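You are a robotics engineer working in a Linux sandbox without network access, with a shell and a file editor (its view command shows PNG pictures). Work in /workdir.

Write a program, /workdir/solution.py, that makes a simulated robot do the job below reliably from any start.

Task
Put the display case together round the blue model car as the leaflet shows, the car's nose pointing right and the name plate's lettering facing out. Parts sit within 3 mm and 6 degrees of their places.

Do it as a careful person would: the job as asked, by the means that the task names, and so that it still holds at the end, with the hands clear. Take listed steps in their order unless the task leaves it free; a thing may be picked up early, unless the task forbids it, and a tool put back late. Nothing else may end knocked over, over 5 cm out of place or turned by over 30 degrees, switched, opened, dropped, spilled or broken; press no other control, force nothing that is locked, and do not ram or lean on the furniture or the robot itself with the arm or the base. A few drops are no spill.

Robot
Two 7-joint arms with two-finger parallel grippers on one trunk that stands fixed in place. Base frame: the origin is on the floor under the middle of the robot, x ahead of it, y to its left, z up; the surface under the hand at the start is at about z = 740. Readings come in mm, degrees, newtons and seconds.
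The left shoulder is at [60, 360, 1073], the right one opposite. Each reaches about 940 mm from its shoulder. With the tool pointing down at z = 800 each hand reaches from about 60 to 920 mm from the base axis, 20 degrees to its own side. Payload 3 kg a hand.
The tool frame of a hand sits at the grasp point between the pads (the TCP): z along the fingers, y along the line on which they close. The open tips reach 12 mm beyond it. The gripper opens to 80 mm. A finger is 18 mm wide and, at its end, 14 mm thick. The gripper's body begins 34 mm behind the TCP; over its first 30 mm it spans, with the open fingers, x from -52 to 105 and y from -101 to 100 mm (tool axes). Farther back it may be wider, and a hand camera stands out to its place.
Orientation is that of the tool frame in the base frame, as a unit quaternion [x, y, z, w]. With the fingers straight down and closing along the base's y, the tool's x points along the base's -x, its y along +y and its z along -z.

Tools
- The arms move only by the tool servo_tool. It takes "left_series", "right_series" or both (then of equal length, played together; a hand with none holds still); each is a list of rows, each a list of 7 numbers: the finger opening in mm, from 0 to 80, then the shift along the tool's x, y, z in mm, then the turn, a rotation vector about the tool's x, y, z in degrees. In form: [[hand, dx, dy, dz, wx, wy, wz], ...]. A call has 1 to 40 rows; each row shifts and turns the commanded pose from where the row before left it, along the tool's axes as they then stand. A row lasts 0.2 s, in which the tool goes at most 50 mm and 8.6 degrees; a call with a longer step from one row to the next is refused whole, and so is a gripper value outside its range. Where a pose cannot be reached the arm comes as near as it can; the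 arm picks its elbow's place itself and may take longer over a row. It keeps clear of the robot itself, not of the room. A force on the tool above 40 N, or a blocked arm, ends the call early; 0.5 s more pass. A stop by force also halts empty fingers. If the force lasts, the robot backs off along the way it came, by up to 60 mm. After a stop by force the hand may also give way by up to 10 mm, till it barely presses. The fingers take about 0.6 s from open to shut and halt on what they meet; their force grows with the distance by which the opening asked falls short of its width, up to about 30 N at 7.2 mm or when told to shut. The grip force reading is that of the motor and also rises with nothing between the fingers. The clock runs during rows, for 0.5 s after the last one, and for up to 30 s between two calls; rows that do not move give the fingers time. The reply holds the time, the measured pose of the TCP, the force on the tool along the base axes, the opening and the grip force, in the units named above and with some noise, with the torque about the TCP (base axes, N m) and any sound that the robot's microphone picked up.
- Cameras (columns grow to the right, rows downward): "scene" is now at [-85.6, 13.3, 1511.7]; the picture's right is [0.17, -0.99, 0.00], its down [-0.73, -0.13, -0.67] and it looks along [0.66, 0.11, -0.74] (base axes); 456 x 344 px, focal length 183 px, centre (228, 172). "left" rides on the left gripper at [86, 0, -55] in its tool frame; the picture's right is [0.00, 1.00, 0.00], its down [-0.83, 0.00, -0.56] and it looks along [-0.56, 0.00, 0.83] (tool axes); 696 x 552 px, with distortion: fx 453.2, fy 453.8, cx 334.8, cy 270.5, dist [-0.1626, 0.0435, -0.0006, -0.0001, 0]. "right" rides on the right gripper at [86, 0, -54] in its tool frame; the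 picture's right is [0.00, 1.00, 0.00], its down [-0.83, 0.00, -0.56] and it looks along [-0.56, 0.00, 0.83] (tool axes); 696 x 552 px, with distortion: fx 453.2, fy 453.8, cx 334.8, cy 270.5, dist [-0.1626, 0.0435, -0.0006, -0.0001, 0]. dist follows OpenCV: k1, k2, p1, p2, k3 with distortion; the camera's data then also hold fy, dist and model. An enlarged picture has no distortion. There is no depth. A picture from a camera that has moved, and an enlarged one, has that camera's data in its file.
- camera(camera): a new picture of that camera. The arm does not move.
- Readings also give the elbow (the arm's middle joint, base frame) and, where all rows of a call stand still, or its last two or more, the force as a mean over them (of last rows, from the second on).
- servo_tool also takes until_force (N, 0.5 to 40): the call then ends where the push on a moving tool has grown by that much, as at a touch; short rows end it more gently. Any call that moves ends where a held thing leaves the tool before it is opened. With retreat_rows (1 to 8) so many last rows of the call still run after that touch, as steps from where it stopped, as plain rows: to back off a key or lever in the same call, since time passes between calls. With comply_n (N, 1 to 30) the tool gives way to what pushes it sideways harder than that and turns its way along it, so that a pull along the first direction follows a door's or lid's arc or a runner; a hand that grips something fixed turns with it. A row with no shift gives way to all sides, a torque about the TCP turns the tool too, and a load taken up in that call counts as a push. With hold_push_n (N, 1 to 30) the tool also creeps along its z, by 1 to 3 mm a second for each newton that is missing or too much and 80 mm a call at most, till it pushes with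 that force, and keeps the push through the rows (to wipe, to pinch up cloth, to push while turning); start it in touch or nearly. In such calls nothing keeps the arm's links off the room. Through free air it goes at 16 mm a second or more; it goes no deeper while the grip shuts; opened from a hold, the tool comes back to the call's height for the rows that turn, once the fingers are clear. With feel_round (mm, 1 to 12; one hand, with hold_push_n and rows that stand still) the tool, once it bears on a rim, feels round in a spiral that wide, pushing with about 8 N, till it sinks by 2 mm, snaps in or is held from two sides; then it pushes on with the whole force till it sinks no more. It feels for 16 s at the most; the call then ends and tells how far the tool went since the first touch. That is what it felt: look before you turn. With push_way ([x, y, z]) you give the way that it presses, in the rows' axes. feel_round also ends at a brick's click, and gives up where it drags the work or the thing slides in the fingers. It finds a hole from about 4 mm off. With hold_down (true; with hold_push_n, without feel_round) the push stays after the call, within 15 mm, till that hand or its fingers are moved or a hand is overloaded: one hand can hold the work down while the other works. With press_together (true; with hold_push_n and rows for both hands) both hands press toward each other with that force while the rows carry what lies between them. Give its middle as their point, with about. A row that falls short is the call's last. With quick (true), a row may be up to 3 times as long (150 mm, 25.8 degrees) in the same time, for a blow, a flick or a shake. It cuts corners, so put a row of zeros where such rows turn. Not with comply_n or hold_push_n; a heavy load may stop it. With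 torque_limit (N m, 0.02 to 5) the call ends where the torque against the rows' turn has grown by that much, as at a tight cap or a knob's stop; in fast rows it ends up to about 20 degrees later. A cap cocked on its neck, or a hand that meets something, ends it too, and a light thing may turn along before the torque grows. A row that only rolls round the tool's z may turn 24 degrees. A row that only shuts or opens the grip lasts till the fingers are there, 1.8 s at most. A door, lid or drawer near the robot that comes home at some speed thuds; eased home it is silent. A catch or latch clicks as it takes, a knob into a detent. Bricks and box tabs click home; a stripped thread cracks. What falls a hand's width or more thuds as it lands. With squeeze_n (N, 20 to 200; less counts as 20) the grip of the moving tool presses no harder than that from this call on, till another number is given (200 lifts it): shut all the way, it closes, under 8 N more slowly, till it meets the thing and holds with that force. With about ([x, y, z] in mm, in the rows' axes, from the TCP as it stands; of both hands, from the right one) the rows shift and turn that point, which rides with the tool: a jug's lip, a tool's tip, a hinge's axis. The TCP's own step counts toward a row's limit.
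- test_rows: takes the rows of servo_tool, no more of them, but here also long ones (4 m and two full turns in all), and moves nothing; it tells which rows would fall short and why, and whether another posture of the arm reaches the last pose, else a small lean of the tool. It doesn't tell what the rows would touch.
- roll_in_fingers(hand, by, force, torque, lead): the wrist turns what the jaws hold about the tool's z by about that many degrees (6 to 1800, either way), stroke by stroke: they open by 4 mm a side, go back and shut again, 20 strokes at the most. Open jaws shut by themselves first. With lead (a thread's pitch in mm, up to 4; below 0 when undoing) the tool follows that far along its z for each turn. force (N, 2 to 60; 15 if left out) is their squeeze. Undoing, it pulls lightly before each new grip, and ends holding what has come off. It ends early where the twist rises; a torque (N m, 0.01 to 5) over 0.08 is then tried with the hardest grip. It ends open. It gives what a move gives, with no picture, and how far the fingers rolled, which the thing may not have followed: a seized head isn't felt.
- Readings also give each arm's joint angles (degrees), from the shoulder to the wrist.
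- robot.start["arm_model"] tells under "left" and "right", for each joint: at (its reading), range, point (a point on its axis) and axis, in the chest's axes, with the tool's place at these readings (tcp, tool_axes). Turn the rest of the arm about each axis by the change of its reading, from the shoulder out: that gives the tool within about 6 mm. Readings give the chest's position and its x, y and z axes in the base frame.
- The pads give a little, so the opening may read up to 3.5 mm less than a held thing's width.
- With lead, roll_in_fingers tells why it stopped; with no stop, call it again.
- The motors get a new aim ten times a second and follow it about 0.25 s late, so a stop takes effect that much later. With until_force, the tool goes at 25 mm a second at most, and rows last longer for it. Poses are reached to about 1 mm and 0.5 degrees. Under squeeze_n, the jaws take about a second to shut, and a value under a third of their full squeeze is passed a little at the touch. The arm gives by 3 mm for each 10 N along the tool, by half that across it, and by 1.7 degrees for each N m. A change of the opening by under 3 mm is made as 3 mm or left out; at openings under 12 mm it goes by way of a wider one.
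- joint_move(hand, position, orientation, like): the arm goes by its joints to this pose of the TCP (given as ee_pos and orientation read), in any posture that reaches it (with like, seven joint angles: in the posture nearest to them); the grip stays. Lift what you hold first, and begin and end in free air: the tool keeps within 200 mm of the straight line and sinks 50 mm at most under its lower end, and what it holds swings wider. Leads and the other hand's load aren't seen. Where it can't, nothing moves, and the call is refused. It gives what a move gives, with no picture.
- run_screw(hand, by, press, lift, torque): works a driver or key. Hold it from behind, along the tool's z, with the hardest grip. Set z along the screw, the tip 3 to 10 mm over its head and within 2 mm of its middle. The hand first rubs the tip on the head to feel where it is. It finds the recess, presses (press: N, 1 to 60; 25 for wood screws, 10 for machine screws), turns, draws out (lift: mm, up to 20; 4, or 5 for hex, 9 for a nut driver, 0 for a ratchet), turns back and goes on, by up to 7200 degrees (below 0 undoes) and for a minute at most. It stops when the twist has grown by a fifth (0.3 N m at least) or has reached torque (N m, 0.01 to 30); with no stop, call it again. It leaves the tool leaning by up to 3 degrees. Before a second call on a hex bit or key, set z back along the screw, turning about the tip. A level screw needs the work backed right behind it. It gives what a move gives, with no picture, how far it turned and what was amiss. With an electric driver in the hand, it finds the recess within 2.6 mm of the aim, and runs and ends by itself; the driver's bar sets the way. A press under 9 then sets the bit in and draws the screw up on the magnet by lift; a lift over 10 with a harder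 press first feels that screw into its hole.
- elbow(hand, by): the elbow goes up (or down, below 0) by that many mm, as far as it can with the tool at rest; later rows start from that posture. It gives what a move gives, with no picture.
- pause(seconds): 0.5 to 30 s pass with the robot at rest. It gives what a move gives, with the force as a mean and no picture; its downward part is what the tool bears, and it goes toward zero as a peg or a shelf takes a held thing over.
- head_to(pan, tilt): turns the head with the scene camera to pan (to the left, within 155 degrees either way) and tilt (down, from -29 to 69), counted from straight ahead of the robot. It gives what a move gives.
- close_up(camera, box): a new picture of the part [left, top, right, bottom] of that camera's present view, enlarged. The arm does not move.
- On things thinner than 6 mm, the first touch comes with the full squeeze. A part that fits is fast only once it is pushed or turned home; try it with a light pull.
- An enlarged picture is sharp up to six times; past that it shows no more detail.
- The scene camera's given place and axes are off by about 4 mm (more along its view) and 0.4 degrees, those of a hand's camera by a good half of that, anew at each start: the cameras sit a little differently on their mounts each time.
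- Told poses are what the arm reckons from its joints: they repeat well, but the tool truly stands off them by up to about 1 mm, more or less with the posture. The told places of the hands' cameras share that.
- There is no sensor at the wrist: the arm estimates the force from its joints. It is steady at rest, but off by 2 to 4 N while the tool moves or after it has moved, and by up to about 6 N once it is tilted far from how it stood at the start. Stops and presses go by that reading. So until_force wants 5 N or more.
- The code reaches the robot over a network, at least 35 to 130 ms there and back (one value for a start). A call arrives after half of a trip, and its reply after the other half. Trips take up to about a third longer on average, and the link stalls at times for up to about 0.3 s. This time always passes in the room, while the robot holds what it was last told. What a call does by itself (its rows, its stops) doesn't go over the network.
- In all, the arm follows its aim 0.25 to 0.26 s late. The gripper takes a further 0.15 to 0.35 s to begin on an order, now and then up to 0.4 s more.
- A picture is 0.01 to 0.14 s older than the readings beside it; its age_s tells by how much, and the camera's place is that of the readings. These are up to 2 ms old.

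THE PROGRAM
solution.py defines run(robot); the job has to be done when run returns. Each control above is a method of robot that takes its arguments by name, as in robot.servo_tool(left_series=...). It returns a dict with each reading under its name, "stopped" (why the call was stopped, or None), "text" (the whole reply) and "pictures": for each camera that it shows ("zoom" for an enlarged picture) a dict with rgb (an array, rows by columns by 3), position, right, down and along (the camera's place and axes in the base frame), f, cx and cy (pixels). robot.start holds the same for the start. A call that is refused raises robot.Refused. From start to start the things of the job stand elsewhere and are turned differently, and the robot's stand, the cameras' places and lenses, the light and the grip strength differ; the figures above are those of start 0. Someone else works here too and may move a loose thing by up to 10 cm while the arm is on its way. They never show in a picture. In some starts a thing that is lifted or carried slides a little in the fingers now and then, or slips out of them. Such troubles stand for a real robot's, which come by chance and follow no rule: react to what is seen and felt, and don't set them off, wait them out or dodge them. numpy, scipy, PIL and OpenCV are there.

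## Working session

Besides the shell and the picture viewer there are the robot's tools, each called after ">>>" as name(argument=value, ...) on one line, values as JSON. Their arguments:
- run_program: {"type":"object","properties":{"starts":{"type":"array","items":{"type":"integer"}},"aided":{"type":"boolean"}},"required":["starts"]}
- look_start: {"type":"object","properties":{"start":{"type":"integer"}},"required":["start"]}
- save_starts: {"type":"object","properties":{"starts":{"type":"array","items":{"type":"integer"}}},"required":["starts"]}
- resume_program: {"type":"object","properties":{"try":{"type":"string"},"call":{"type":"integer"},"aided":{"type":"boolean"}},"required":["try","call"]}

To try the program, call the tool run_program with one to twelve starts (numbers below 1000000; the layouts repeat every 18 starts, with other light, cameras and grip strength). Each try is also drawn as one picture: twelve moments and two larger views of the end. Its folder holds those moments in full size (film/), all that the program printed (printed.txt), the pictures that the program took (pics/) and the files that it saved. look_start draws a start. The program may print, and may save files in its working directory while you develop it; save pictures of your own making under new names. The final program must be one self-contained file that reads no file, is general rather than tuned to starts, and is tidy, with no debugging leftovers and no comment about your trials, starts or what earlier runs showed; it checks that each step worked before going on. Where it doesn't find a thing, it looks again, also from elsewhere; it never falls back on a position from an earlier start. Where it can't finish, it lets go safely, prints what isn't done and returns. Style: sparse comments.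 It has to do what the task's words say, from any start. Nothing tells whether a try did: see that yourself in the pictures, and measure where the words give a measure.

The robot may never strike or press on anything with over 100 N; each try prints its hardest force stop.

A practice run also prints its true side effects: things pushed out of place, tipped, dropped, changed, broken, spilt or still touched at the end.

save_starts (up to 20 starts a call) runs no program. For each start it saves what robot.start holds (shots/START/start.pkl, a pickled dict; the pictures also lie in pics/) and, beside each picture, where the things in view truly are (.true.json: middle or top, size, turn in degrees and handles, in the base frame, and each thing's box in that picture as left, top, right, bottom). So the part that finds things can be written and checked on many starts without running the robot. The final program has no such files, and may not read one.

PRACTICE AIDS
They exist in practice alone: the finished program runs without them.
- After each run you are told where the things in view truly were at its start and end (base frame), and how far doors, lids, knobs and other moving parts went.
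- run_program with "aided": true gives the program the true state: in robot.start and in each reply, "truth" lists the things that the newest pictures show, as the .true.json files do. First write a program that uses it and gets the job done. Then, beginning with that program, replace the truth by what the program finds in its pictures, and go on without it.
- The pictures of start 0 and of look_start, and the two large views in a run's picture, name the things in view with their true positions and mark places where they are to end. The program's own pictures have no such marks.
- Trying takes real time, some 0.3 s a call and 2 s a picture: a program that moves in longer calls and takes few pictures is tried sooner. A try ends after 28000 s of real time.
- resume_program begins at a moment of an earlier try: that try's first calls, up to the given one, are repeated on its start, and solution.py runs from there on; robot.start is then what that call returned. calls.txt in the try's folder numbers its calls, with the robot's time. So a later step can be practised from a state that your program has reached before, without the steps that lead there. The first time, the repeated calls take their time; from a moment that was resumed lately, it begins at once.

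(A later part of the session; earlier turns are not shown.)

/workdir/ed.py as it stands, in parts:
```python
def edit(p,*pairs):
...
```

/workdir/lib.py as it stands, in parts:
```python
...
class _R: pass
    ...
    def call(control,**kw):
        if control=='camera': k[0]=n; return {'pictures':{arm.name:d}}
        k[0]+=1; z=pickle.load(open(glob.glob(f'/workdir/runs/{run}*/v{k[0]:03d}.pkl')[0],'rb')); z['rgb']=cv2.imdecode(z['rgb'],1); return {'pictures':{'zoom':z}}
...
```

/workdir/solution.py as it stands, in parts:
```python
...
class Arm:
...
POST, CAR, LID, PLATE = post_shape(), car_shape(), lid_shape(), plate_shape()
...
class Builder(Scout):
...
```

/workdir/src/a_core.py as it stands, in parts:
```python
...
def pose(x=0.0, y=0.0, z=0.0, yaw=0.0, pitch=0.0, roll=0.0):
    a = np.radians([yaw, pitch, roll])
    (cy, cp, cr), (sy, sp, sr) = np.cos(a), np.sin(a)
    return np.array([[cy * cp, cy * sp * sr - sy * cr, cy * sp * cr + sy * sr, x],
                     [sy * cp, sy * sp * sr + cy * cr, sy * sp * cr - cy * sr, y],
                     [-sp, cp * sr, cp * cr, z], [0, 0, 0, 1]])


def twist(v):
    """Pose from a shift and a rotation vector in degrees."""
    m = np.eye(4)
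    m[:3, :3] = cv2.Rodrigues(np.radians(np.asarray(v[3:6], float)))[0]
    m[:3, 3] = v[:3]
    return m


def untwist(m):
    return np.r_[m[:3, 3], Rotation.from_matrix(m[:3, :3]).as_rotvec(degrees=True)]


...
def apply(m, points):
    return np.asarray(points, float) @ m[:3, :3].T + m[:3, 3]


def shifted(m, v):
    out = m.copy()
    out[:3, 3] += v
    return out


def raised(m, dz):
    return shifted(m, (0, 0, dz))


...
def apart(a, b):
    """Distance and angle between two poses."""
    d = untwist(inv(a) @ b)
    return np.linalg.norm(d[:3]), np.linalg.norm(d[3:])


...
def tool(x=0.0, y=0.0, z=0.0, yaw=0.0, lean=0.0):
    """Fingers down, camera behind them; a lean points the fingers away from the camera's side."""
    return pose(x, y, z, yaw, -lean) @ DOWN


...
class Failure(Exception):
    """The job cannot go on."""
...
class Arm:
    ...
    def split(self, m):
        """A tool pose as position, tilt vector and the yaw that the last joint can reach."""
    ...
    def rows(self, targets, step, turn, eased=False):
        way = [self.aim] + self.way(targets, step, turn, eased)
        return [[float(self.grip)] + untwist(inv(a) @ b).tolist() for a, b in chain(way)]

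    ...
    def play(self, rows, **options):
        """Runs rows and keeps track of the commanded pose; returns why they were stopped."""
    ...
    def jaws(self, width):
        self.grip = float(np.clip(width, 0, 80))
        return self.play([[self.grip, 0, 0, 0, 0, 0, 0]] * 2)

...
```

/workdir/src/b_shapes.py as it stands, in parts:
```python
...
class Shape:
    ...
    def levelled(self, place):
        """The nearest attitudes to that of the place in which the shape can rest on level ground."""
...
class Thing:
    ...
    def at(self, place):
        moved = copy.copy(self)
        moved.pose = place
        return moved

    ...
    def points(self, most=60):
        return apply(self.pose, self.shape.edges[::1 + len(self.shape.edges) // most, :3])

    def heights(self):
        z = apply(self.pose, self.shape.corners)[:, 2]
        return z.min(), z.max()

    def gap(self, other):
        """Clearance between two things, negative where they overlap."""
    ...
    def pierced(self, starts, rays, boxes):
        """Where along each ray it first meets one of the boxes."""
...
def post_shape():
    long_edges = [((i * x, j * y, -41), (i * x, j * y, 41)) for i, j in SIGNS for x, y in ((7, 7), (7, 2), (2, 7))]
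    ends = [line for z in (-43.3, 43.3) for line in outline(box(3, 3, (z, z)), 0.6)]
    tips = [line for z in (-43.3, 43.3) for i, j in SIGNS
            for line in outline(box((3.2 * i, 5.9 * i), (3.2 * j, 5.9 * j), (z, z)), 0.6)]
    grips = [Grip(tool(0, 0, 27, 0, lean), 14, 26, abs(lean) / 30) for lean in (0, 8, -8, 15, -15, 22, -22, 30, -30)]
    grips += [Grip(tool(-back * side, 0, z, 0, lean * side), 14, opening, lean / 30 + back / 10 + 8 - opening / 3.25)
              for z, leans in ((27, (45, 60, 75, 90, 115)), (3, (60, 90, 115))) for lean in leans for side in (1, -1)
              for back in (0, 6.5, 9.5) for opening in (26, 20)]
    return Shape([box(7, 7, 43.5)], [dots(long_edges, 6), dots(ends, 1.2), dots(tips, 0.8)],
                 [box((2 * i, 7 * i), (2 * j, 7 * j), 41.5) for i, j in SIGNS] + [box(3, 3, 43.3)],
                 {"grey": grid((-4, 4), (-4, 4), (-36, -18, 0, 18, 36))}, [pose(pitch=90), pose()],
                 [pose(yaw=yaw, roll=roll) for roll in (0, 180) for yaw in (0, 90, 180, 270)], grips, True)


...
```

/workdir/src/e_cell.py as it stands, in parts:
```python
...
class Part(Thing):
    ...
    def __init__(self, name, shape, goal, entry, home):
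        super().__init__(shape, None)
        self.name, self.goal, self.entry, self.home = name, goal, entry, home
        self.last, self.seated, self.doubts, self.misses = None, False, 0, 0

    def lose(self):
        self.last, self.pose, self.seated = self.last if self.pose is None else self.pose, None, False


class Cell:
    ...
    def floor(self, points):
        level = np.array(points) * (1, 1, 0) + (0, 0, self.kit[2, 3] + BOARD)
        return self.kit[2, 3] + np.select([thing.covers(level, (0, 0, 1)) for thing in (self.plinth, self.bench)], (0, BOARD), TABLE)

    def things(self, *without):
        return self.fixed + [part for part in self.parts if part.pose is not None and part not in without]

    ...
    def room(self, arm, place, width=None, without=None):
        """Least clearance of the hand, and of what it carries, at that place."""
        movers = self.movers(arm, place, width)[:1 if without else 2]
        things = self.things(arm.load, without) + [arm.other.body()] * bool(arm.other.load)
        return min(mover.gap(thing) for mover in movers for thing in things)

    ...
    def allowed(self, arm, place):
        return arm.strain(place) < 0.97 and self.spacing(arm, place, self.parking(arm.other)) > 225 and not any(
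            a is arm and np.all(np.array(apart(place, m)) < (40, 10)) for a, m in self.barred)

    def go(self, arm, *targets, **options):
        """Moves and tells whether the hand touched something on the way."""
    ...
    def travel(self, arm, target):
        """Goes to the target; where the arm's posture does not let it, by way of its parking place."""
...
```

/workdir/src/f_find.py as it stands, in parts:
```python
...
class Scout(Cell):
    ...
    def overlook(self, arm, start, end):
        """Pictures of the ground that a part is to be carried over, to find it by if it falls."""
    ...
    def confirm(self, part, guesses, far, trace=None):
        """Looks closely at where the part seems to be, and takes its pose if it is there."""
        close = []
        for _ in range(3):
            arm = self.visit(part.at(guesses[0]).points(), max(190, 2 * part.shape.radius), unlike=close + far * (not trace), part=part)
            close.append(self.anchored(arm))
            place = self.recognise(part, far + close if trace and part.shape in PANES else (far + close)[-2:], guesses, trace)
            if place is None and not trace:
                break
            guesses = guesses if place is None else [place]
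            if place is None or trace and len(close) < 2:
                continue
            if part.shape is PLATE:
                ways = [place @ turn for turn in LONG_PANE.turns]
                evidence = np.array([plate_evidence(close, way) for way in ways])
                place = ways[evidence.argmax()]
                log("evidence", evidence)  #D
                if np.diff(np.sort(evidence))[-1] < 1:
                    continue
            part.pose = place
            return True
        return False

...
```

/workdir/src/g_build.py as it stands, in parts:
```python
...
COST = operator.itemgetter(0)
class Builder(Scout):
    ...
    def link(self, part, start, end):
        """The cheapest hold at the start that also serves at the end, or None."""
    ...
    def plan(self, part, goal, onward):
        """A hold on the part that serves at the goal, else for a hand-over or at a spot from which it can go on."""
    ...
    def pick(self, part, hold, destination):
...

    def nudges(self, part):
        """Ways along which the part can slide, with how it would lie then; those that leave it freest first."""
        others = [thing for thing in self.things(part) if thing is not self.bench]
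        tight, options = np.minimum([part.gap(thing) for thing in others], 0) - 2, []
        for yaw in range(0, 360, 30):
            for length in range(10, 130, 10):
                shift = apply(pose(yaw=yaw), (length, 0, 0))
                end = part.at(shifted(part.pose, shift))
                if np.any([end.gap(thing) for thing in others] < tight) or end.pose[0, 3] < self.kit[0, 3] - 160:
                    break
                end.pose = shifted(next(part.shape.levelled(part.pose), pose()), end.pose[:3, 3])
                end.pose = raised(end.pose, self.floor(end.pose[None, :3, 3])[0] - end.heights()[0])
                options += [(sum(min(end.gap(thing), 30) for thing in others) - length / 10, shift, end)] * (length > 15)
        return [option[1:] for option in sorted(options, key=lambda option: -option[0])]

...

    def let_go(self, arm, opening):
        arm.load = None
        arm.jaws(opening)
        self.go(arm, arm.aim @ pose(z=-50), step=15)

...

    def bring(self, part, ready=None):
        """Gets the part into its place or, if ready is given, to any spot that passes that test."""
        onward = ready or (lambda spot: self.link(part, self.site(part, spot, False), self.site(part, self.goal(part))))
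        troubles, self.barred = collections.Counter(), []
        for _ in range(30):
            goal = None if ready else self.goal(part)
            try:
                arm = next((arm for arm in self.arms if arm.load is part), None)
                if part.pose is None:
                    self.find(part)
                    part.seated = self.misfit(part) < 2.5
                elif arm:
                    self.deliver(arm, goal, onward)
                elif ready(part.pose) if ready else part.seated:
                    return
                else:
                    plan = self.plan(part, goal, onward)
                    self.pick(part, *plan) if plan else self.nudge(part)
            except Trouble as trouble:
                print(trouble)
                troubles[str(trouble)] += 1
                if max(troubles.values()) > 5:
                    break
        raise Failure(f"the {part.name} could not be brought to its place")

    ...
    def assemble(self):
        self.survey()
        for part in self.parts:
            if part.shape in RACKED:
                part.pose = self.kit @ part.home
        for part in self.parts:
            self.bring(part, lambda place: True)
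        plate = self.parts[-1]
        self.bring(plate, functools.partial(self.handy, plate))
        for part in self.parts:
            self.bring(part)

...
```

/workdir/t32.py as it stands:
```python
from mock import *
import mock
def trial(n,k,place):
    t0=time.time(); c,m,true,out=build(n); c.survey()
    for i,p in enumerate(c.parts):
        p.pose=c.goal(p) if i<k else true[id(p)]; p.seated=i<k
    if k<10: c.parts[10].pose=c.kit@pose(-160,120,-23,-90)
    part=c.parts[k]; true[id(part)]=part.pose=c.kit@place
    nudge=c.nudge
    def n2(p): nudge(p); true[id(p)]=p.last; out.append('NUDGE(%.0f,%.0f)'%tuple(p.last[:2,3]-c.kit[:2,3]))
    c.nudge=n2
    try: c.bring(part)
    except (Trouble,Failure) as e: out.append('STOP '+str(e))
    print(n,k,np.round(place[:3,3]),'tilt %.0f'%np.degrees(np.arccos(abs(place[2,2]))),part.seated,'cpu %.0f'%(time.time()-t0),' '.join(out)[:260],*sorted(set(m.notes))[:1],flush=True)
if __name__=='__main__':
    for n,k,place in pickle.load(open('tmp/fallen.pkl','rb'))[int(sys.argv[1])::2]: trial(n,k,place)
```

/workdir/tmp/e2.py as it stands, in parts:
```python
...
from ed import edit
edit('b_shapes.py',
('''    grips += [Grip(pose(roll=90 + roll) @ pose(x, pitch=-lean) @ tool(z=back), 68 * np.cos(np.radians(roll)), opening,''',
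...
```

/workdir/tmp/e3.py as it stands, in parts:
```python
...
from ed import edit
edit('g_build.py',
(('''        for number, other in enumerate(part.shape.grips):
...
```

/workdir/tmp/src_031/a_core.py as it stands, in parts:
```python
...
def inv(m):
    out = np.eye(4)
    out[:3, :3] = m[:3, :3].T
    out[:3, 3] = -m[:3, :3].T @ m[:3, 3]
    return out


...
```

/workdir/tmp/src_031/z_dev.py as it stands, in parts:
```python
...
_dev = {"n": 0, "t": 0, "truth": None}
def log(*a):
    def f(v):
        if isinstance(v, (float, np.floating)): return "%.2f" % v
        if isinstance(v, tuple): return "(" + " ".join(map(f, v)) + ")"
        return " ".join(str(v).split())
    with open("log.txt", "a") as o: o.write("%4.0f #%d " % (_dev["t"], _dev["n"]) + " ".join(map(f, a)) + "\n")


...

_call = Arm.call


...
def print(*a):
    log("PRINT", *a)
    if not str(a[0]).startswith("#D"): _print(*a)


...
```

View /workdir/tmp/m.png

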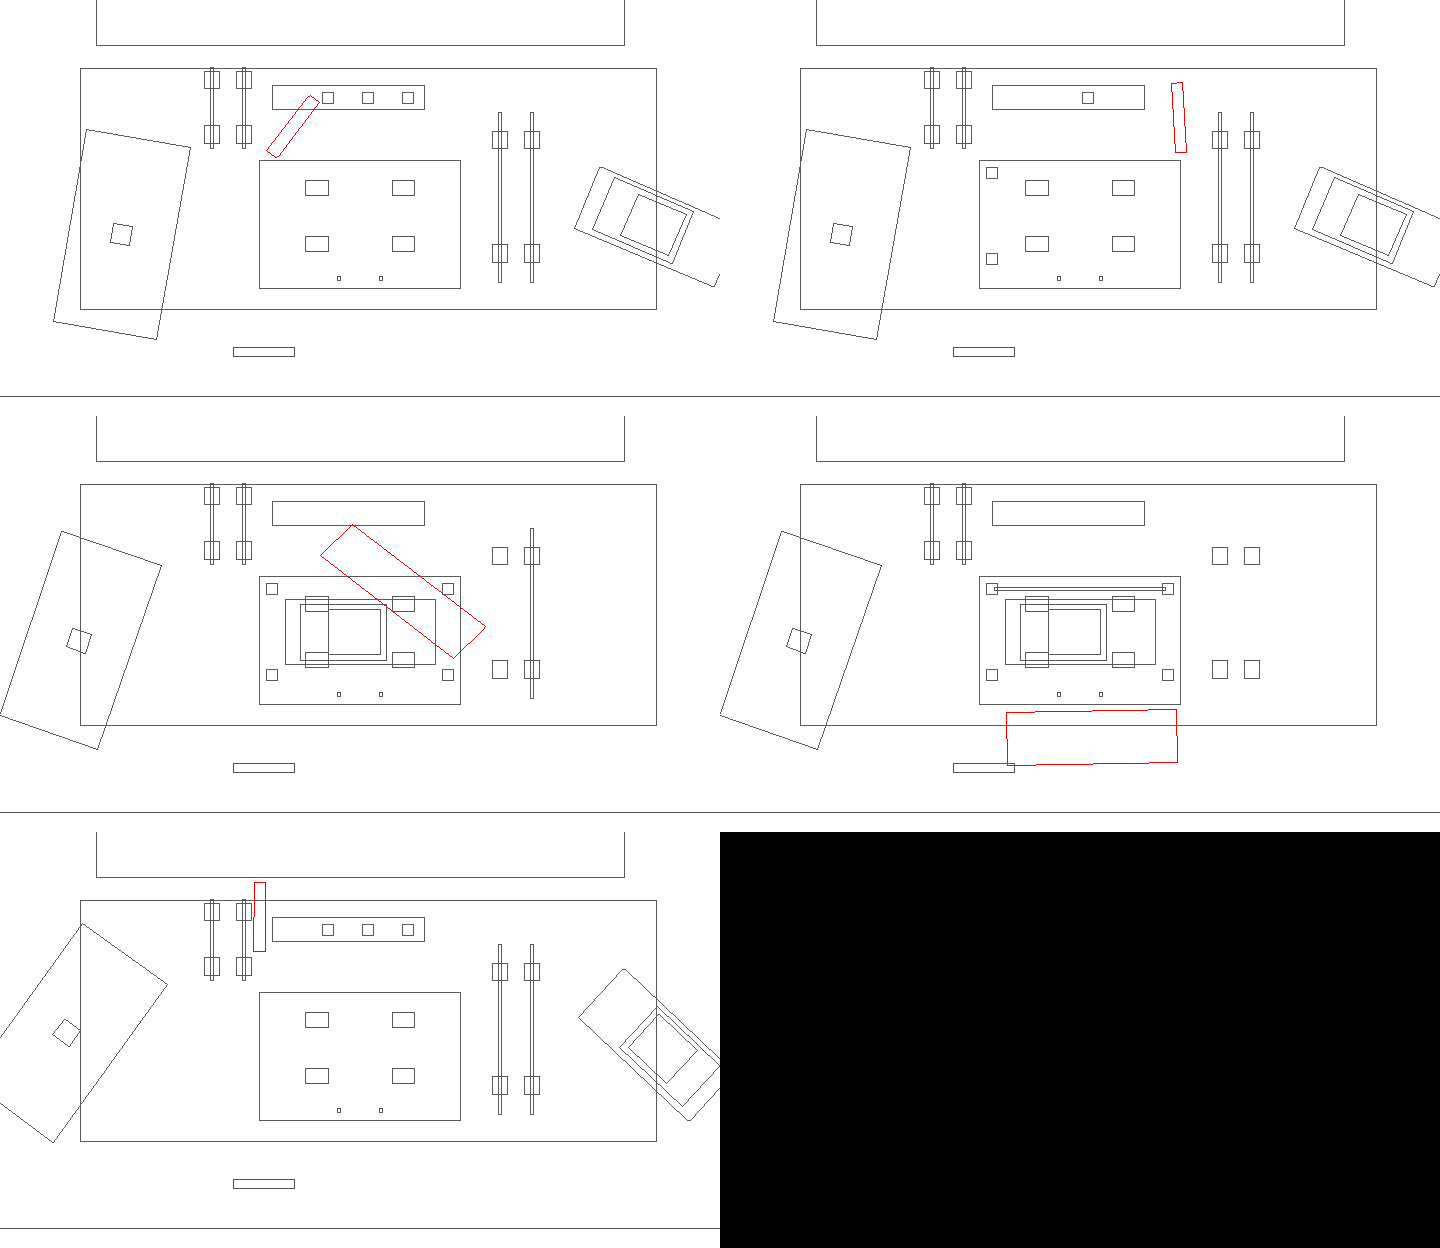

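```bash
cd /workdir; cat ed.py; cat > tmp/e1.py <<'EOF'
from ed import edit
edit('g_build.py',
(('    def nudges(self, part):','    def let_go(self'),'''    def slides(self, part):
        """Motions by which the part can slide over the bench, each with how it lies then; the most promising first."""
        others = [thing for thing in self.things(part) if thing is not self.bench]
        tight, options = np.minimum([part.gap(thing) for thing in others], 0) - 2, []
        for yaw, curve in itertools.product(range(0, 360, 30), (0, 0.6, -0.6, 1.5, -1.5, 4, -4)):
            way = []
            for length in np.arange(1, 15) * 10 / max(1, abs(curve)):
                shift = apply(pose(yaw=yaw), (length, 0, 0))
                way = way + [pose(*part.pose[:3, 3] + shift, curve * length) @ pose(*-part.pose[:3, 3])]
                end = part.at(way[-1] @ part.pose)
                if (abs(curve * length) > 90 or np.any([end.gap(thing) for thing in others] < tight)
                        or not -212 < apply(inv(self.kit), end.points())[:, 0].min() < 230):
                    break
                end.pose = shifted(next(part.shape.levelled(end.pose), pose()), end.pose[:3, 3])
                end.pose = raised(end.pose, self.floor(end.points()).max() - end.heights()[0])
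                free = sum(min(end.gap(thing), 30) for thing in others) - 2 * np.ptp(self.floor(end.points()))
                if len(way) > 1 and all(max(apart(end.pose, tried)) > 15 for tried in part.tried):
                    options.append((len(way) + abs(curve * length) / 6 + shift[0] / 10 - free, way, end))
        return [option[1:] for option in sorted(options, key=COST)]

    def presses(self, part):
        """Hands and poses in which the shut fingertips bear on the top of the part."""
        half = part.shape.boxes[0, 3:]
        tilts = [np.zeros(3)] + [apply(pose(yaw=yaw), (tilt, 0, 0)) for tilt in (15, 30) for yaw in range(0, 360, 45)]
        for tilt, share, yaw, arm in itertools.product(tilts, (0, 0.6, -0.6), range(0, 360, 30), self.arms):
            above = apply(part.pose, share * half * (half == half.max())) + (0, 0, 200)
            spot = above - (0, 0, min(part.pierced(above, np.array([0, 0, -1.0]), part.shape.boxes), 200))
            place = twist(np.r_[spot, tilt]) @ tool(yaw=yaw)
            place = place @ pose(*np.clip(place[2, :3] * 10, -1, 1) * (8, 13, 12))
            if self.allowed(arm, raised(place, 60)) and self.room(arm, place, 0, part) > 1:
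                yield arm, place

    def dragging(self, part):
        """A hand, its way and the part's pose at the end of it; at best one where a grip fits."""
        presses, options = list(self.presses(part)), []
        for slide, end in self.slides(part):
            sunk = min(0, end.heights()[1] - part.heights()[1]) / 2
            for arm, place in presses:
                way = [place] + [raised(motion @ place, sunk * (i + 1) / len(slide)) for i, motion in enumerate(slide)]
                if all(self.allowed(arm, m) and self.room(arm, m, 0, part) > 1 for m in way[::-2]):
                    options.append((arm, [place] + [motion @ place for motion in slide], end.pose))
                    site = self.site(part, end.pose, False)
                    if self.link(part, site, site):
                        return options[-1]
                    break
            if len(options) > 40:
                break
        if not options or len(part.tried) > 5:
            raise Failure(f"no way to take hold of the {part.name}")
        return options[0]

    def nudge(self, part):
        """Draws a part that no grip fits into the open with the shut fingertips."""
        arm, way, end = self.dragging(part)
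        log("nudge", part.name, arm.name, arm.split(way[0]), arm.split(way[-1]))  #D
        part.tried.append(end)
        arm.grip = 80.0
        self.overlook(arm, part.pose[:3, 3], end[:3, 3])
        arm.jaws(0)
        self.travel(arm, raised(way[0], 35))
        if self.go(arm, raised(way[0], -10), step=3, until_force=6):
            way = [raised(m, arm.aim[2, 3] - m[2, 3]) for m in way[1:]]
            arm.play(arm.rows(way, 4, 3), hold_push_n=6, push_way=(-arm.aim[2, :3]).tolist())
            arm.aim = arm.pose
        log("nudged", untwist(inv(way[-1]) @ arm.pose), arm.force)  #D
        self.go(arm, raised(arm.aim, 50), step=15)
        arm.jaws(80)
        part.pose = end
        part.lose()

'''),
('''                    plan = self.plan(part, goal, onward)
                    self.pick(part, *plan) if plan else self.nudge(part)
''','''                    plan = self.plan(part, goal, onward)
                    if plan:
                        self.pick(part, *plan)
                    elif patient:
                        return
                    else:
                        self.nudge(part)
'''),
('''    def bring(self, part, ready=None):
        """Gets the part into its place or, if ready is given, to any spot that passes that test."""''',
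'''    def bring(self, part, ready=None, patient=False):
        """Gets the part into its place or, if ready is given, to any spot that passes that test.

        If patient, it is left lying where no grip fits.
        """'''),
('''        for part in self.parts:
            self.bring(part)

''','''        for _, twins in itertools.groupby(self.parts, operator.attrgetter("shape")):
            for patient, part in itertools.product((True, False), list(twins)):
                self.bring(part, patient=patient)

'''))
edit('e_cell.py',('self.last, self.seated, self.doubts, self.misses = None, False, 0, 0','self.last, self.seated, self.doubts, self.misses, self.tried = None, False, 0, 0, []'))
edit('b_shapes.py',('for z, leans in ((27, (45, 60, 75, 90, 115)), (3, (60, 90, 115)))','for z, leans in ((27, (45, 60, 75, 90, 102, 115, 130)), (3, (60, 75, 90, 115)))'))
EOF
python3 tmp/e1.py 2>&1 || PYTHONPATH=. python3 tmp/e1.py
sed -i 's/    try: c.bring(part)/    try:\n        for pat,p in itertools.product((True,False),[p for p in c.parts if p.shape is part.shape]): c.bring(p,patient=pat)/' t32.py
sed -i "s/\[int(sys.argv\[1\])::2\]: trial(n,k,place)/[int(sys.argv[1])::int(sys.argv[2])]: trial(n,k,place)/" t32.py
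(for i in 4 6 8; do timeout 200 python3 t32.py $i 99; done > tmp/a0.txt 2>&1 & for i in 9 12; do timeout 250 python3 t32.py $i 99; done > tmp/a1.txt 2>&1; wait); cat tmp/a0.txt tmp/a1.txt
```

```text
def edit(p,*pairs):
    p='/workdir/src/'+p; s=open(p).read()
    for a,b in pairs:
        if isinstance(a,tuple):
            i=s.index(a[0]); j=s.index(a[1],i) if a[1] else len(s); s=s[:i]+b+s[j:]
        else:
            assert a in s,(p,a); s=s.replace(a,b)
    open(p,'w').write(s)
2 0 [121.  84.  -3.] tilt 77 True cpu 15 post:L0/22 post:L0/30 post:L0/22 NUDGE(115,73) post:L-88/12(c4.3 w14) via(-160,0,-153) post:L-90/15(c3.4 w14)
2 2 [ 133. -124.  -15.] tilt 90 True cpu 44 post:L0/22 NUDGE(150,-134) NUDGE(150,-129) NUDGE(135,-103) post:L-47/15(c5.3 w14) via(-160,-120,-153) post:L-90/30(c2.9 w14)
3 5 [ 61. -54.  24.] tilt 52 True cpu 5 pane:R-0 pane:R40/39(c7.7 w68) HANDOVER c0.0
3 6 [-122.  -15.  -17.] tilt 78 True cpu 11 NUDGE(-162,-84) pane:L-89(c6.0 w68) HANDOVER c0.3
7 0 [174. 125. -14.] tilt 89 True cpu 31 post:L-90 post:L-90 post:L-0 NUDGE(144,125) NUDGE(126,115) NUDGE(126,93) post:L-90(c3.9 w14) via(0,200,-153) post:L90/30(c2.9 w14)
```

```bash
cd /workdir; cat > drop.py <<'EOF'


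# dev: let go of each part once, some rows after it was gripped
_rng = np.random.default_rng(int(time.time() * 1000) % 100000)
_CHANCE = {POST: 1, CAR: 0.5, LONG_PANE: 1, SHORT_PANE: 1, LID: 0.5, PLATE: 0.7}
_play, _fuse, _bring = Arm.play, {}, Builder.bring


def _playing(self, rows, **options):
    part = self.load
    if part and part not in _fuse:
        _fuse[part] = int(_rng.uniform(4, 24)) if _rng.random() < _CHANCE[part.shape] else -1
    if part and _fuse[part] >= 0 and not options and not self.other.load:
        k = _fuse[part]
        _fuse[part] = k - len(rows) if k >= len(rows) else -1
        if k < len(rows):
            rows = [r if i < max(k - 2, 0) else [min(80, self.width + 8)] + r[1:] for i, r in enumerate(rows[:k + 2])]
            _play(self, rows)
            self.call("pause", seconds=1)
            log("PRINT INJECT", part.name, k, self.pose[:3, 3])
            return "left the tool"
    return _play(self, rows, **options)


def _bringing(self, part, *a, **k):
    if getattr(part, "failed", False): return
    try:
        _bring(self, part, *a, **k)
    except Failure as e:
        print("FAILURE", e)
        part.failed = True
        if part.shape is POST or any(arm.load for arm in self.arms): raise


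Arm.play, Builder.bring = _playing, _bringing
EOF
python3 - <<'EOF'
from ed import edit
edit('f_find.py',('''            part.pose = place
            return True''','''            part.pose = place
            verdict(self, part)  #D
            return True'''))
edit('z_dev.py',('''_call = Arm.call
''','''def verdict(cell, part):
    key = part.name.replace("corner ", "").replace("name ", "").split()[0]
    t = min((t for t in _dev["truth"] or [] if key in t["name"]), key=lambda t: np.linalg.norm(t["centre"] - part.pose[:3, 3]), default=None)
    log("FOUND", part.name, (inv(cell.kit) @ part.pose)[:3, 3].round(), "tilt %.0f" % np.degrees(np.arccos(min(1, abs(part.pose[2, 2])))),
        *(("true", t["tilt"], "err", (part.pose[:3, 3] - t["centre"]).round(1)) if t else ()))


_call = Arm.call
'''))
EOF
echo 'def verdict(*a): pass' >> lib.py
./build.sh dev; cat drop.py >> solution.py
```

```text
1902 solution.py
```

>>> run_program(starts=[3,4,8,10], aided=true)

```text
start 3: the program ran to its end; ended at 364 s after 261 calls; force stops 0; side effects: case post is still touched; picture: runs/033_start3/film.png
truly, at the start (base frame, mm): slotted corner post middle [765.0, 105.0, 793.0], turned -90.0 degrees; slotted corner post middle [765.0, 55.0, 793.0], turned -90.0 degrees; slotted corner post middle [765.0, 5.0, 793.0], turned -90.0 degrees; slotted corner post middle [765.0, -45.0, 793.0], turned -90.0 degrees; blue model car middle [696.0, -341.0, 769.0], turned -100.0 degrees; long clear pane middle [640.0, -160.0, 784.0], turned 0.0 degrees; long clear pane middle [640.0, -200.0, 784.0], turned 0.0 degrees; short clear pane middle [752.0, 200.0, 784.0], turned 0.0 degrees; short clear pane middle [752.0, 160.0, 784.0], turned 0.0 degrees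; clear case lid middle [606.0, 366.0, 765.0], turned -19.0 degrees; name plate middle [590.0, 183.0, 759.0], turned 0.0 degrees; case plinth middle [607.0, 15.0, 765.0], turned -90.0 degrees; display case project board middle [660.0, 5.0, 754.0], turned -90.0 degrees
truly, at the end (base frame, mm): slotted corner post middle [671.0, 125.0, 797.0], turned 0.0 degrees; slotted corner post middle [532.0, 112.0, 848.0], turned 0.0 degrees; slotted corner post middle [765.0, 5.0, 793.0], turned -90.0 degrees; slotted corner post middle [765.0, -45.0, 793.0], turned -90.0 degrees; blue model car middle [696.0, -341.0, 769.0], turned -100.0 degrees; long clear pane middle [640.0, -160.0, 784.0], turned 0.0 degrees; long clear pane middle [640.0, -200.0, 784.0], turned 0.0 degrees; short clear pane middle [752.0, 200.0, 784.0], turned 0.0 degrees; short clear pane middle [752.0, 160.0, 784.0], turned 0.0 degrees; clear case lid middle [606.0, 366.0, 765.0], turned -19.0 degrees; name plate middle [547.0, 215.0, 759.0], turned -90.0 degrees; case plinth middle [607.0, 15.0, 765.0], turned -90.0 degrees; display case project board middle [660.0, 5.0, 754.0], turned -90.0 degrees
the name plate slipped from the fingers
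the corner post slipped from the fingers
the corner post slipped from the fingers
the corner post did not go home
the corner post did not go home
the plinth has moved
CRASH

start 4: the program ran to its end; ended at 564 s after 392 calls; force stops 0; side effects: case post is still touched; picture: runs/033_start4/film.png
truly, at the start (base frame, mm): slotted corner post middle [765.0, 55.0, 793.0], turned -90.0 degrees; slotted corner post middle [765.0, 5.0, 793.0], turned -90.0 degrees; slotted corner post middle [765.0, -45.0, 793.0], turned -90.0 degrees; slotted corner post middle [765.0, -95.0, 793.0], turned -90.0 degrees; blue model car middle [648.0, -385.0, 769.0], turned -86.0 degrees; long clear pane middle [640.0, -210.0, 784.0], turned 0.0 degrees; long clear pane middle [640.0, -250.0, 784.0], turned 0.0 degrees; short clear pane middle [752.0, 150.0, 784.0], turned 0.0 degrees; short clear pane middle [752.0, 110.0, 784.0], turned 0.0 degrees; clear case lid middle [572.0, 316.0, 764.0], turned 165.0 degrees; name plate middle [553.0, 143.0, 759.0], turned -19.0 degrees; case plinth middle [607.0, -35.0, 765.0], turned -90.0 degrees; display case project board middle [660.0, -45.0, 754.0], turned -90.0 degrees
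truly, at the end (base frame, mm): slotted corner post middle [671.0, 75.0, 797.0], turned -1.0 degrees; slotted corner post middle [563.0, 75.0, 797.0], turned -89.0 degrees; slotted corner post middle [563.0, -145.0, 846.0], turned -90.0 degrees; blue model car middle [648.0, -385.0, 769.0], turned -87.0 degrees; long clear pane middle [640.0, -210.0, 784.0], turned 0.0 degrees; long clear pane middle [640.0, -250.0, 784.0], turned 0.0 degrees; short clear pane middle [752.0, 150.0, 784.0], turned 0.0 degrees; short clear pane middle [752.0, 110.0, 784.0], turned 0.0 degrees; clear case lid middle [572.0, 316.0, 764.0], turned 165.0 degrees; name plate middle [547.0, 165.0, 759.0], turned -90.0 degrees; case plinth middle [607.0, -35.0, 765.0], turned -90.0 degrees; display case project board middle [660.0, -45.0, 754.0], turned -90.0 degrees; display case leaflet middle [981.0, -83.0, 873.0], turned -93.0 degrees
the name plate slipped from the fingers
the corner post slipped from the fingers
the corner post slipped from the fingers
the corner post slipped from the fingers
the corner post slipped from the fingers
the corner post slipped from the fingers
CRASH

start 8: the program ran to its end; ended at 590 s after 439 calls; force stops 28, the hardest at 86 N; side effects: case plinth is still touched; picture: runs/033_start8/film.png
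truly, at the start (base frame, mm): slotted corner post middle [715.0, 105.0, 793.0], turned -90.0 degrees; slotted corner post middle [715.0, 55.0, 793.0], turned -90.0 degrees; slotted corner post middle [715.0, 5.0, 793.0], turned -90.0 degrees; slotted corner post middle [715.0, -45.0, 793.0], turned -90.0 degrees; blue model car middle [566.0, -357.0, 769.0], turned -97.0 degrees; long clear pane middle [590.0, -160.0, 784.0], turned 0.0 degrees; long clear pane middle [590.0, -200.0, 784.0], turned 0.0 degrees; short clear pane middle [702.0, 200.0, 784.0], turned 0.0 degrees; short clear pane middle [702.0, 160.0, 784.0], turned 0.0 degrees; clear case lid middle [501.0, 311.0, 766.0], turned 173.0 degrees; name plate middle [540.0, 183.0, 759.0], turned 0.0 degrees; case plinth middle [557.0, 15.0, 765.0], turned -90.0 degrees; display case project board middle [610.0, 5.0, 754.0], turned -90.0 degrees; display case leaflet middle [911.0, 70.0, 873.0], turned -94.0 degrees
truly, at the end (base frame, mm): slotted corner post middle [671.0, 33.0, 757.0], turned 7.0 degrees; slotted corner post middle [703.0, 106.0, 773.0], turned 95.0 degrees; slotted corner post middle [521.0, -57.0, 797.0], turned 90.0 degrees; slotted corner post middle [629.0, -57.0, 797.0], turned -180.0 degrees; blue model car middle [566.0, -357.0, 769.0], turned -97.0 degrees; long clear pane middle [590.0, -160.0, 784.0], turned 0.0 degrees; long clear pane middle [590.0, -200.0, 784.0], turned 0.0 degrees; short clear pane middle [702.0, 200.0, 784.0], turned 0.0 degrees; short clear pane middle [702.0, 160.0, 784.0], turned 0.0 degrees; clear case lid middle [501.0, 311.0, 766.0], turned 173.0 degrees; name plate middle [398.0, 176.0, 749.0], turned -89.0 degrees; case plinth middle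 [565.0, 53.0, 765.0], turned -90.0 degrees; display case project board middle [610.0, 5.0, 754.0], turned -90.0 degrees; display case leaflet middle [911.0, 70.0, 873.0], turned -94.0 degrees
the corner post slipped from the fingers
the corner post slipped from the fingers
the corner post slipped from the fingers
the corner post slipped from the fingers
FAILURE the corner post was not found
Stopped: the corner post was not found
the left arm was stopped: stopped in row 4 (left hand): the force on the tool passed its limit at 50 N (the readings are from after the stop); the commanded pose is now the measured one
the left arm was stopped: stopped in row 4 (left hand): the force on the tool passed its limit at 66 N (the readings are from after the stop); the commanded pose is now the measured one
the left arm was stopped: stopped in row 4 (left hand): the force on the tool passed its limit at 52 N (the readings are from after the stop); the commanded pose is now the measured one
the left arm was stopped: stopped in row 4 (left hand): the force on the tool passed its limit at 52 N (the readings are from after the stop); the commanded pose is now the measured one
the left arm was stopped: stopped in row 4 (left hand): the force on the tool passed its limit at 50 N (the readings are from after the stop); the commanded pose is now the measured one
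the left arm was stopped: stopped in row 4 (left hand): the force on the tool passed its limit at 47 N (the readings are from after the stop); the commanded pose is now the measured one
the left arm was stopped: stopped in row 4 (left hand): the force on the tool passed its limit at 42 N (the readings are from after the stop); the commanded pose is now the measured one
Not done: corner post, corner post, car, long pane, long pane, short pane, short pane, lid, name plate

start 10: the program ran to its end; ended at 340 s after 223 calls; force stops 0; side effects: none; picture: runs/033_start10/film.png
truly, at the start (base frame, mm): slotted corner post middle [765.0, 155.0, 793.0], turned -90.0 degrees; slotted corner post middle [765.0, 105.0, 793.0], turned -90.0 degrees; slotted corner post middle [765.0, 55.0, 793.0], turned -90.0 degrees; slotted corner post middle [765.0, 5.0, 793.0], turned -90.0 degrees; blue model car middle [641.0, -235.0, 774.0], turned 0.0 degrees; long clear pane middle [640.0, -110.0, 784.0], turned 0.0 degrees; long clear pane middle [640.0, -150.0, 784.0], turned 0.0 degrees; short clear pane middle [752.0, 250.0, 784.0], turned 0.0 degrees; short clear pane middle [752.0, 210.0, 784.0], turned 0.0 degrees; clear case lid middle [677.0, 390.0, 766.0], turned -6.0 degrees; name plate middle [609.0, 273.0, 759.0], turned -25.0 degrees; case plinth middle [607.0, 65.0, 765.0], turned -90.0 degrees; display case project board middle [660.0, 55.0, 754.0], turned -90.0 degrees
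truly, at the end (base frame, mm): slotted corner post middle [807.0, 184.0, 757.0], turned -21.0 degrees; slotted corner post middle [563.0, 175.0, 797.0], turned 180.0 degrees; slotted corner post middle [765.0, 55.0, 793.0], turned -90.0 degrees; slotted corner post middle [703.0, 29.0, 757.0], turned 162.0 degrees; blue model car middle [641.0, -235.0, 774.0], turned 0.0 degrees; long clear pane middle [640.0, -110.0, 784.0], turned 0.0 degrees; long clear pane middle [640.0, -150.0, 784.0], turned 0.0 degrees; short clear pane middle [752.0, 250.0, 784.0], turned 0.0 degrees; short clear pane middle [752.0, 210.0, 784.0], turned 0.0 degrees; clear case lid middle [677.0, 390.0, 766.0], turned -6.0 degrees; name plate middle [547.0, 265.0, 759.0], turned -90.0 degrees; case plinth middle [607.0, 65.0, 765.0], turned -90.0 degrees; display case project board middle [660.0, 55.0, 754.0], turned -90.0 degrees; display case leaflet middle [959.0, 71.0, 873.0], turned -85.0 degrees
the name plate slipped from the fingers
the corner post slipped from the fingers
the corner post slipped from the fingers
no clear way for the left hand
the corner post slipped from the fingers
CRASH
```

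```bash
cd /workdir; for s in 3 4 10; do echo == $s; grep -v -E "anchor|hover|follow|joint_move|plinth " runs/033_start$s/log.txt | tail -n 22 | cut -c1-190; done
```

```text
== 3
       ~~~~~~~~~~~^^^^^^^^^^^^^^
    self.go(arm, *targets)
    ~~~~~~~^^^^^^^^^^^^^^^
  File "solution.py", line 999, in go
    stopped = arm.move(*targets, **options)
  File "solution.py", line 236, in move
    stopped = self.play(self.rows(targets, step, turn, step > 8), **options)
  File "solution.py", line 1924, in _playing
    return _play(self, rows, **options)
  File "solution.py", line 227, in play
    reply = self.call("servo_tool", **{self.name + "_series": part}, **options)
  File "solution.py", line 1868, in _logged
    r = _call(self, control, **arguments)
  File "solution.py", line 158, in call
    reply = getattr(self.robot, control)(**arguments)
    return self._answer()
           ~~~~~~~~~~~~^^
Refused: row 1 steps farther than a row can; nothing moved
 364 #75 END elbow -389.90 cpu 60.34
== 4
       ~~~~~~~~~~~^^^^^^^^^^^^^^
    self.go(arm, *targets)
    ~~~~~~~^^^^^^^^^^^^^^^
  File "solution.py", line 999, in go
    stopped = arm.move(*targets, **options)
  File "solution.py", line 236, in move
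    stopped = self.play(self.rows(targets, step, turn, step > 8), **options)
  File "solution.py", line 1924, in _playing
    return _play(self, rows, **options)
  File "solution.py", line 227, in play
    reply = self.call("servo_tool", **{self.name + "_series": part}, **options)
  File "solution.py", line 1868, in _logged
    r = _call(self, control, **arguments)
  File "solution.py", line 158, in call
    reply = getattr(self.robot, control)(**arguments)
    return self._answer()
           ~~~~~~~~~~~~^^
Refused: row 1 steps farther than a row can; nothing moved
 564 #108 END elbow -392.10 cpu 88.01
== 10
                                             ~~~~~~~~~~~^^^^^^^^^^^^^^^^^^^^^^^^^^^^^
    self.go(arm, *targets)
    ~~~~~~~^^^^^^^^^^^^^^^
  File "solution.py", line 999, in go
    stopped = arm.move(*targets, **options)
  File "solution.py", line 236, in move
    stopped = self.play(self.rows(targets, step, turn, step > 8), **options)
  File "solution.py", line 1924, in _playing
    return _play(self, rows, **options)
  File "solution.py", line 227, in play
    reply = self.call("servo_tool", **{self.name + "_series": part}, **options)
  File "solution.py", line 1868, in _logged
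    r = _call(self, control, **arguments)
  File "solution.py", line 158, in call
    reply = getattr(self.robot, control)(**arguments)
    return self._answer()
           ~~~~~~~~~~~~^^
Refused: row 1 steps farther than a row can; nothing moved
 340 #60 END elbow -347.00 cpu 54.62
```

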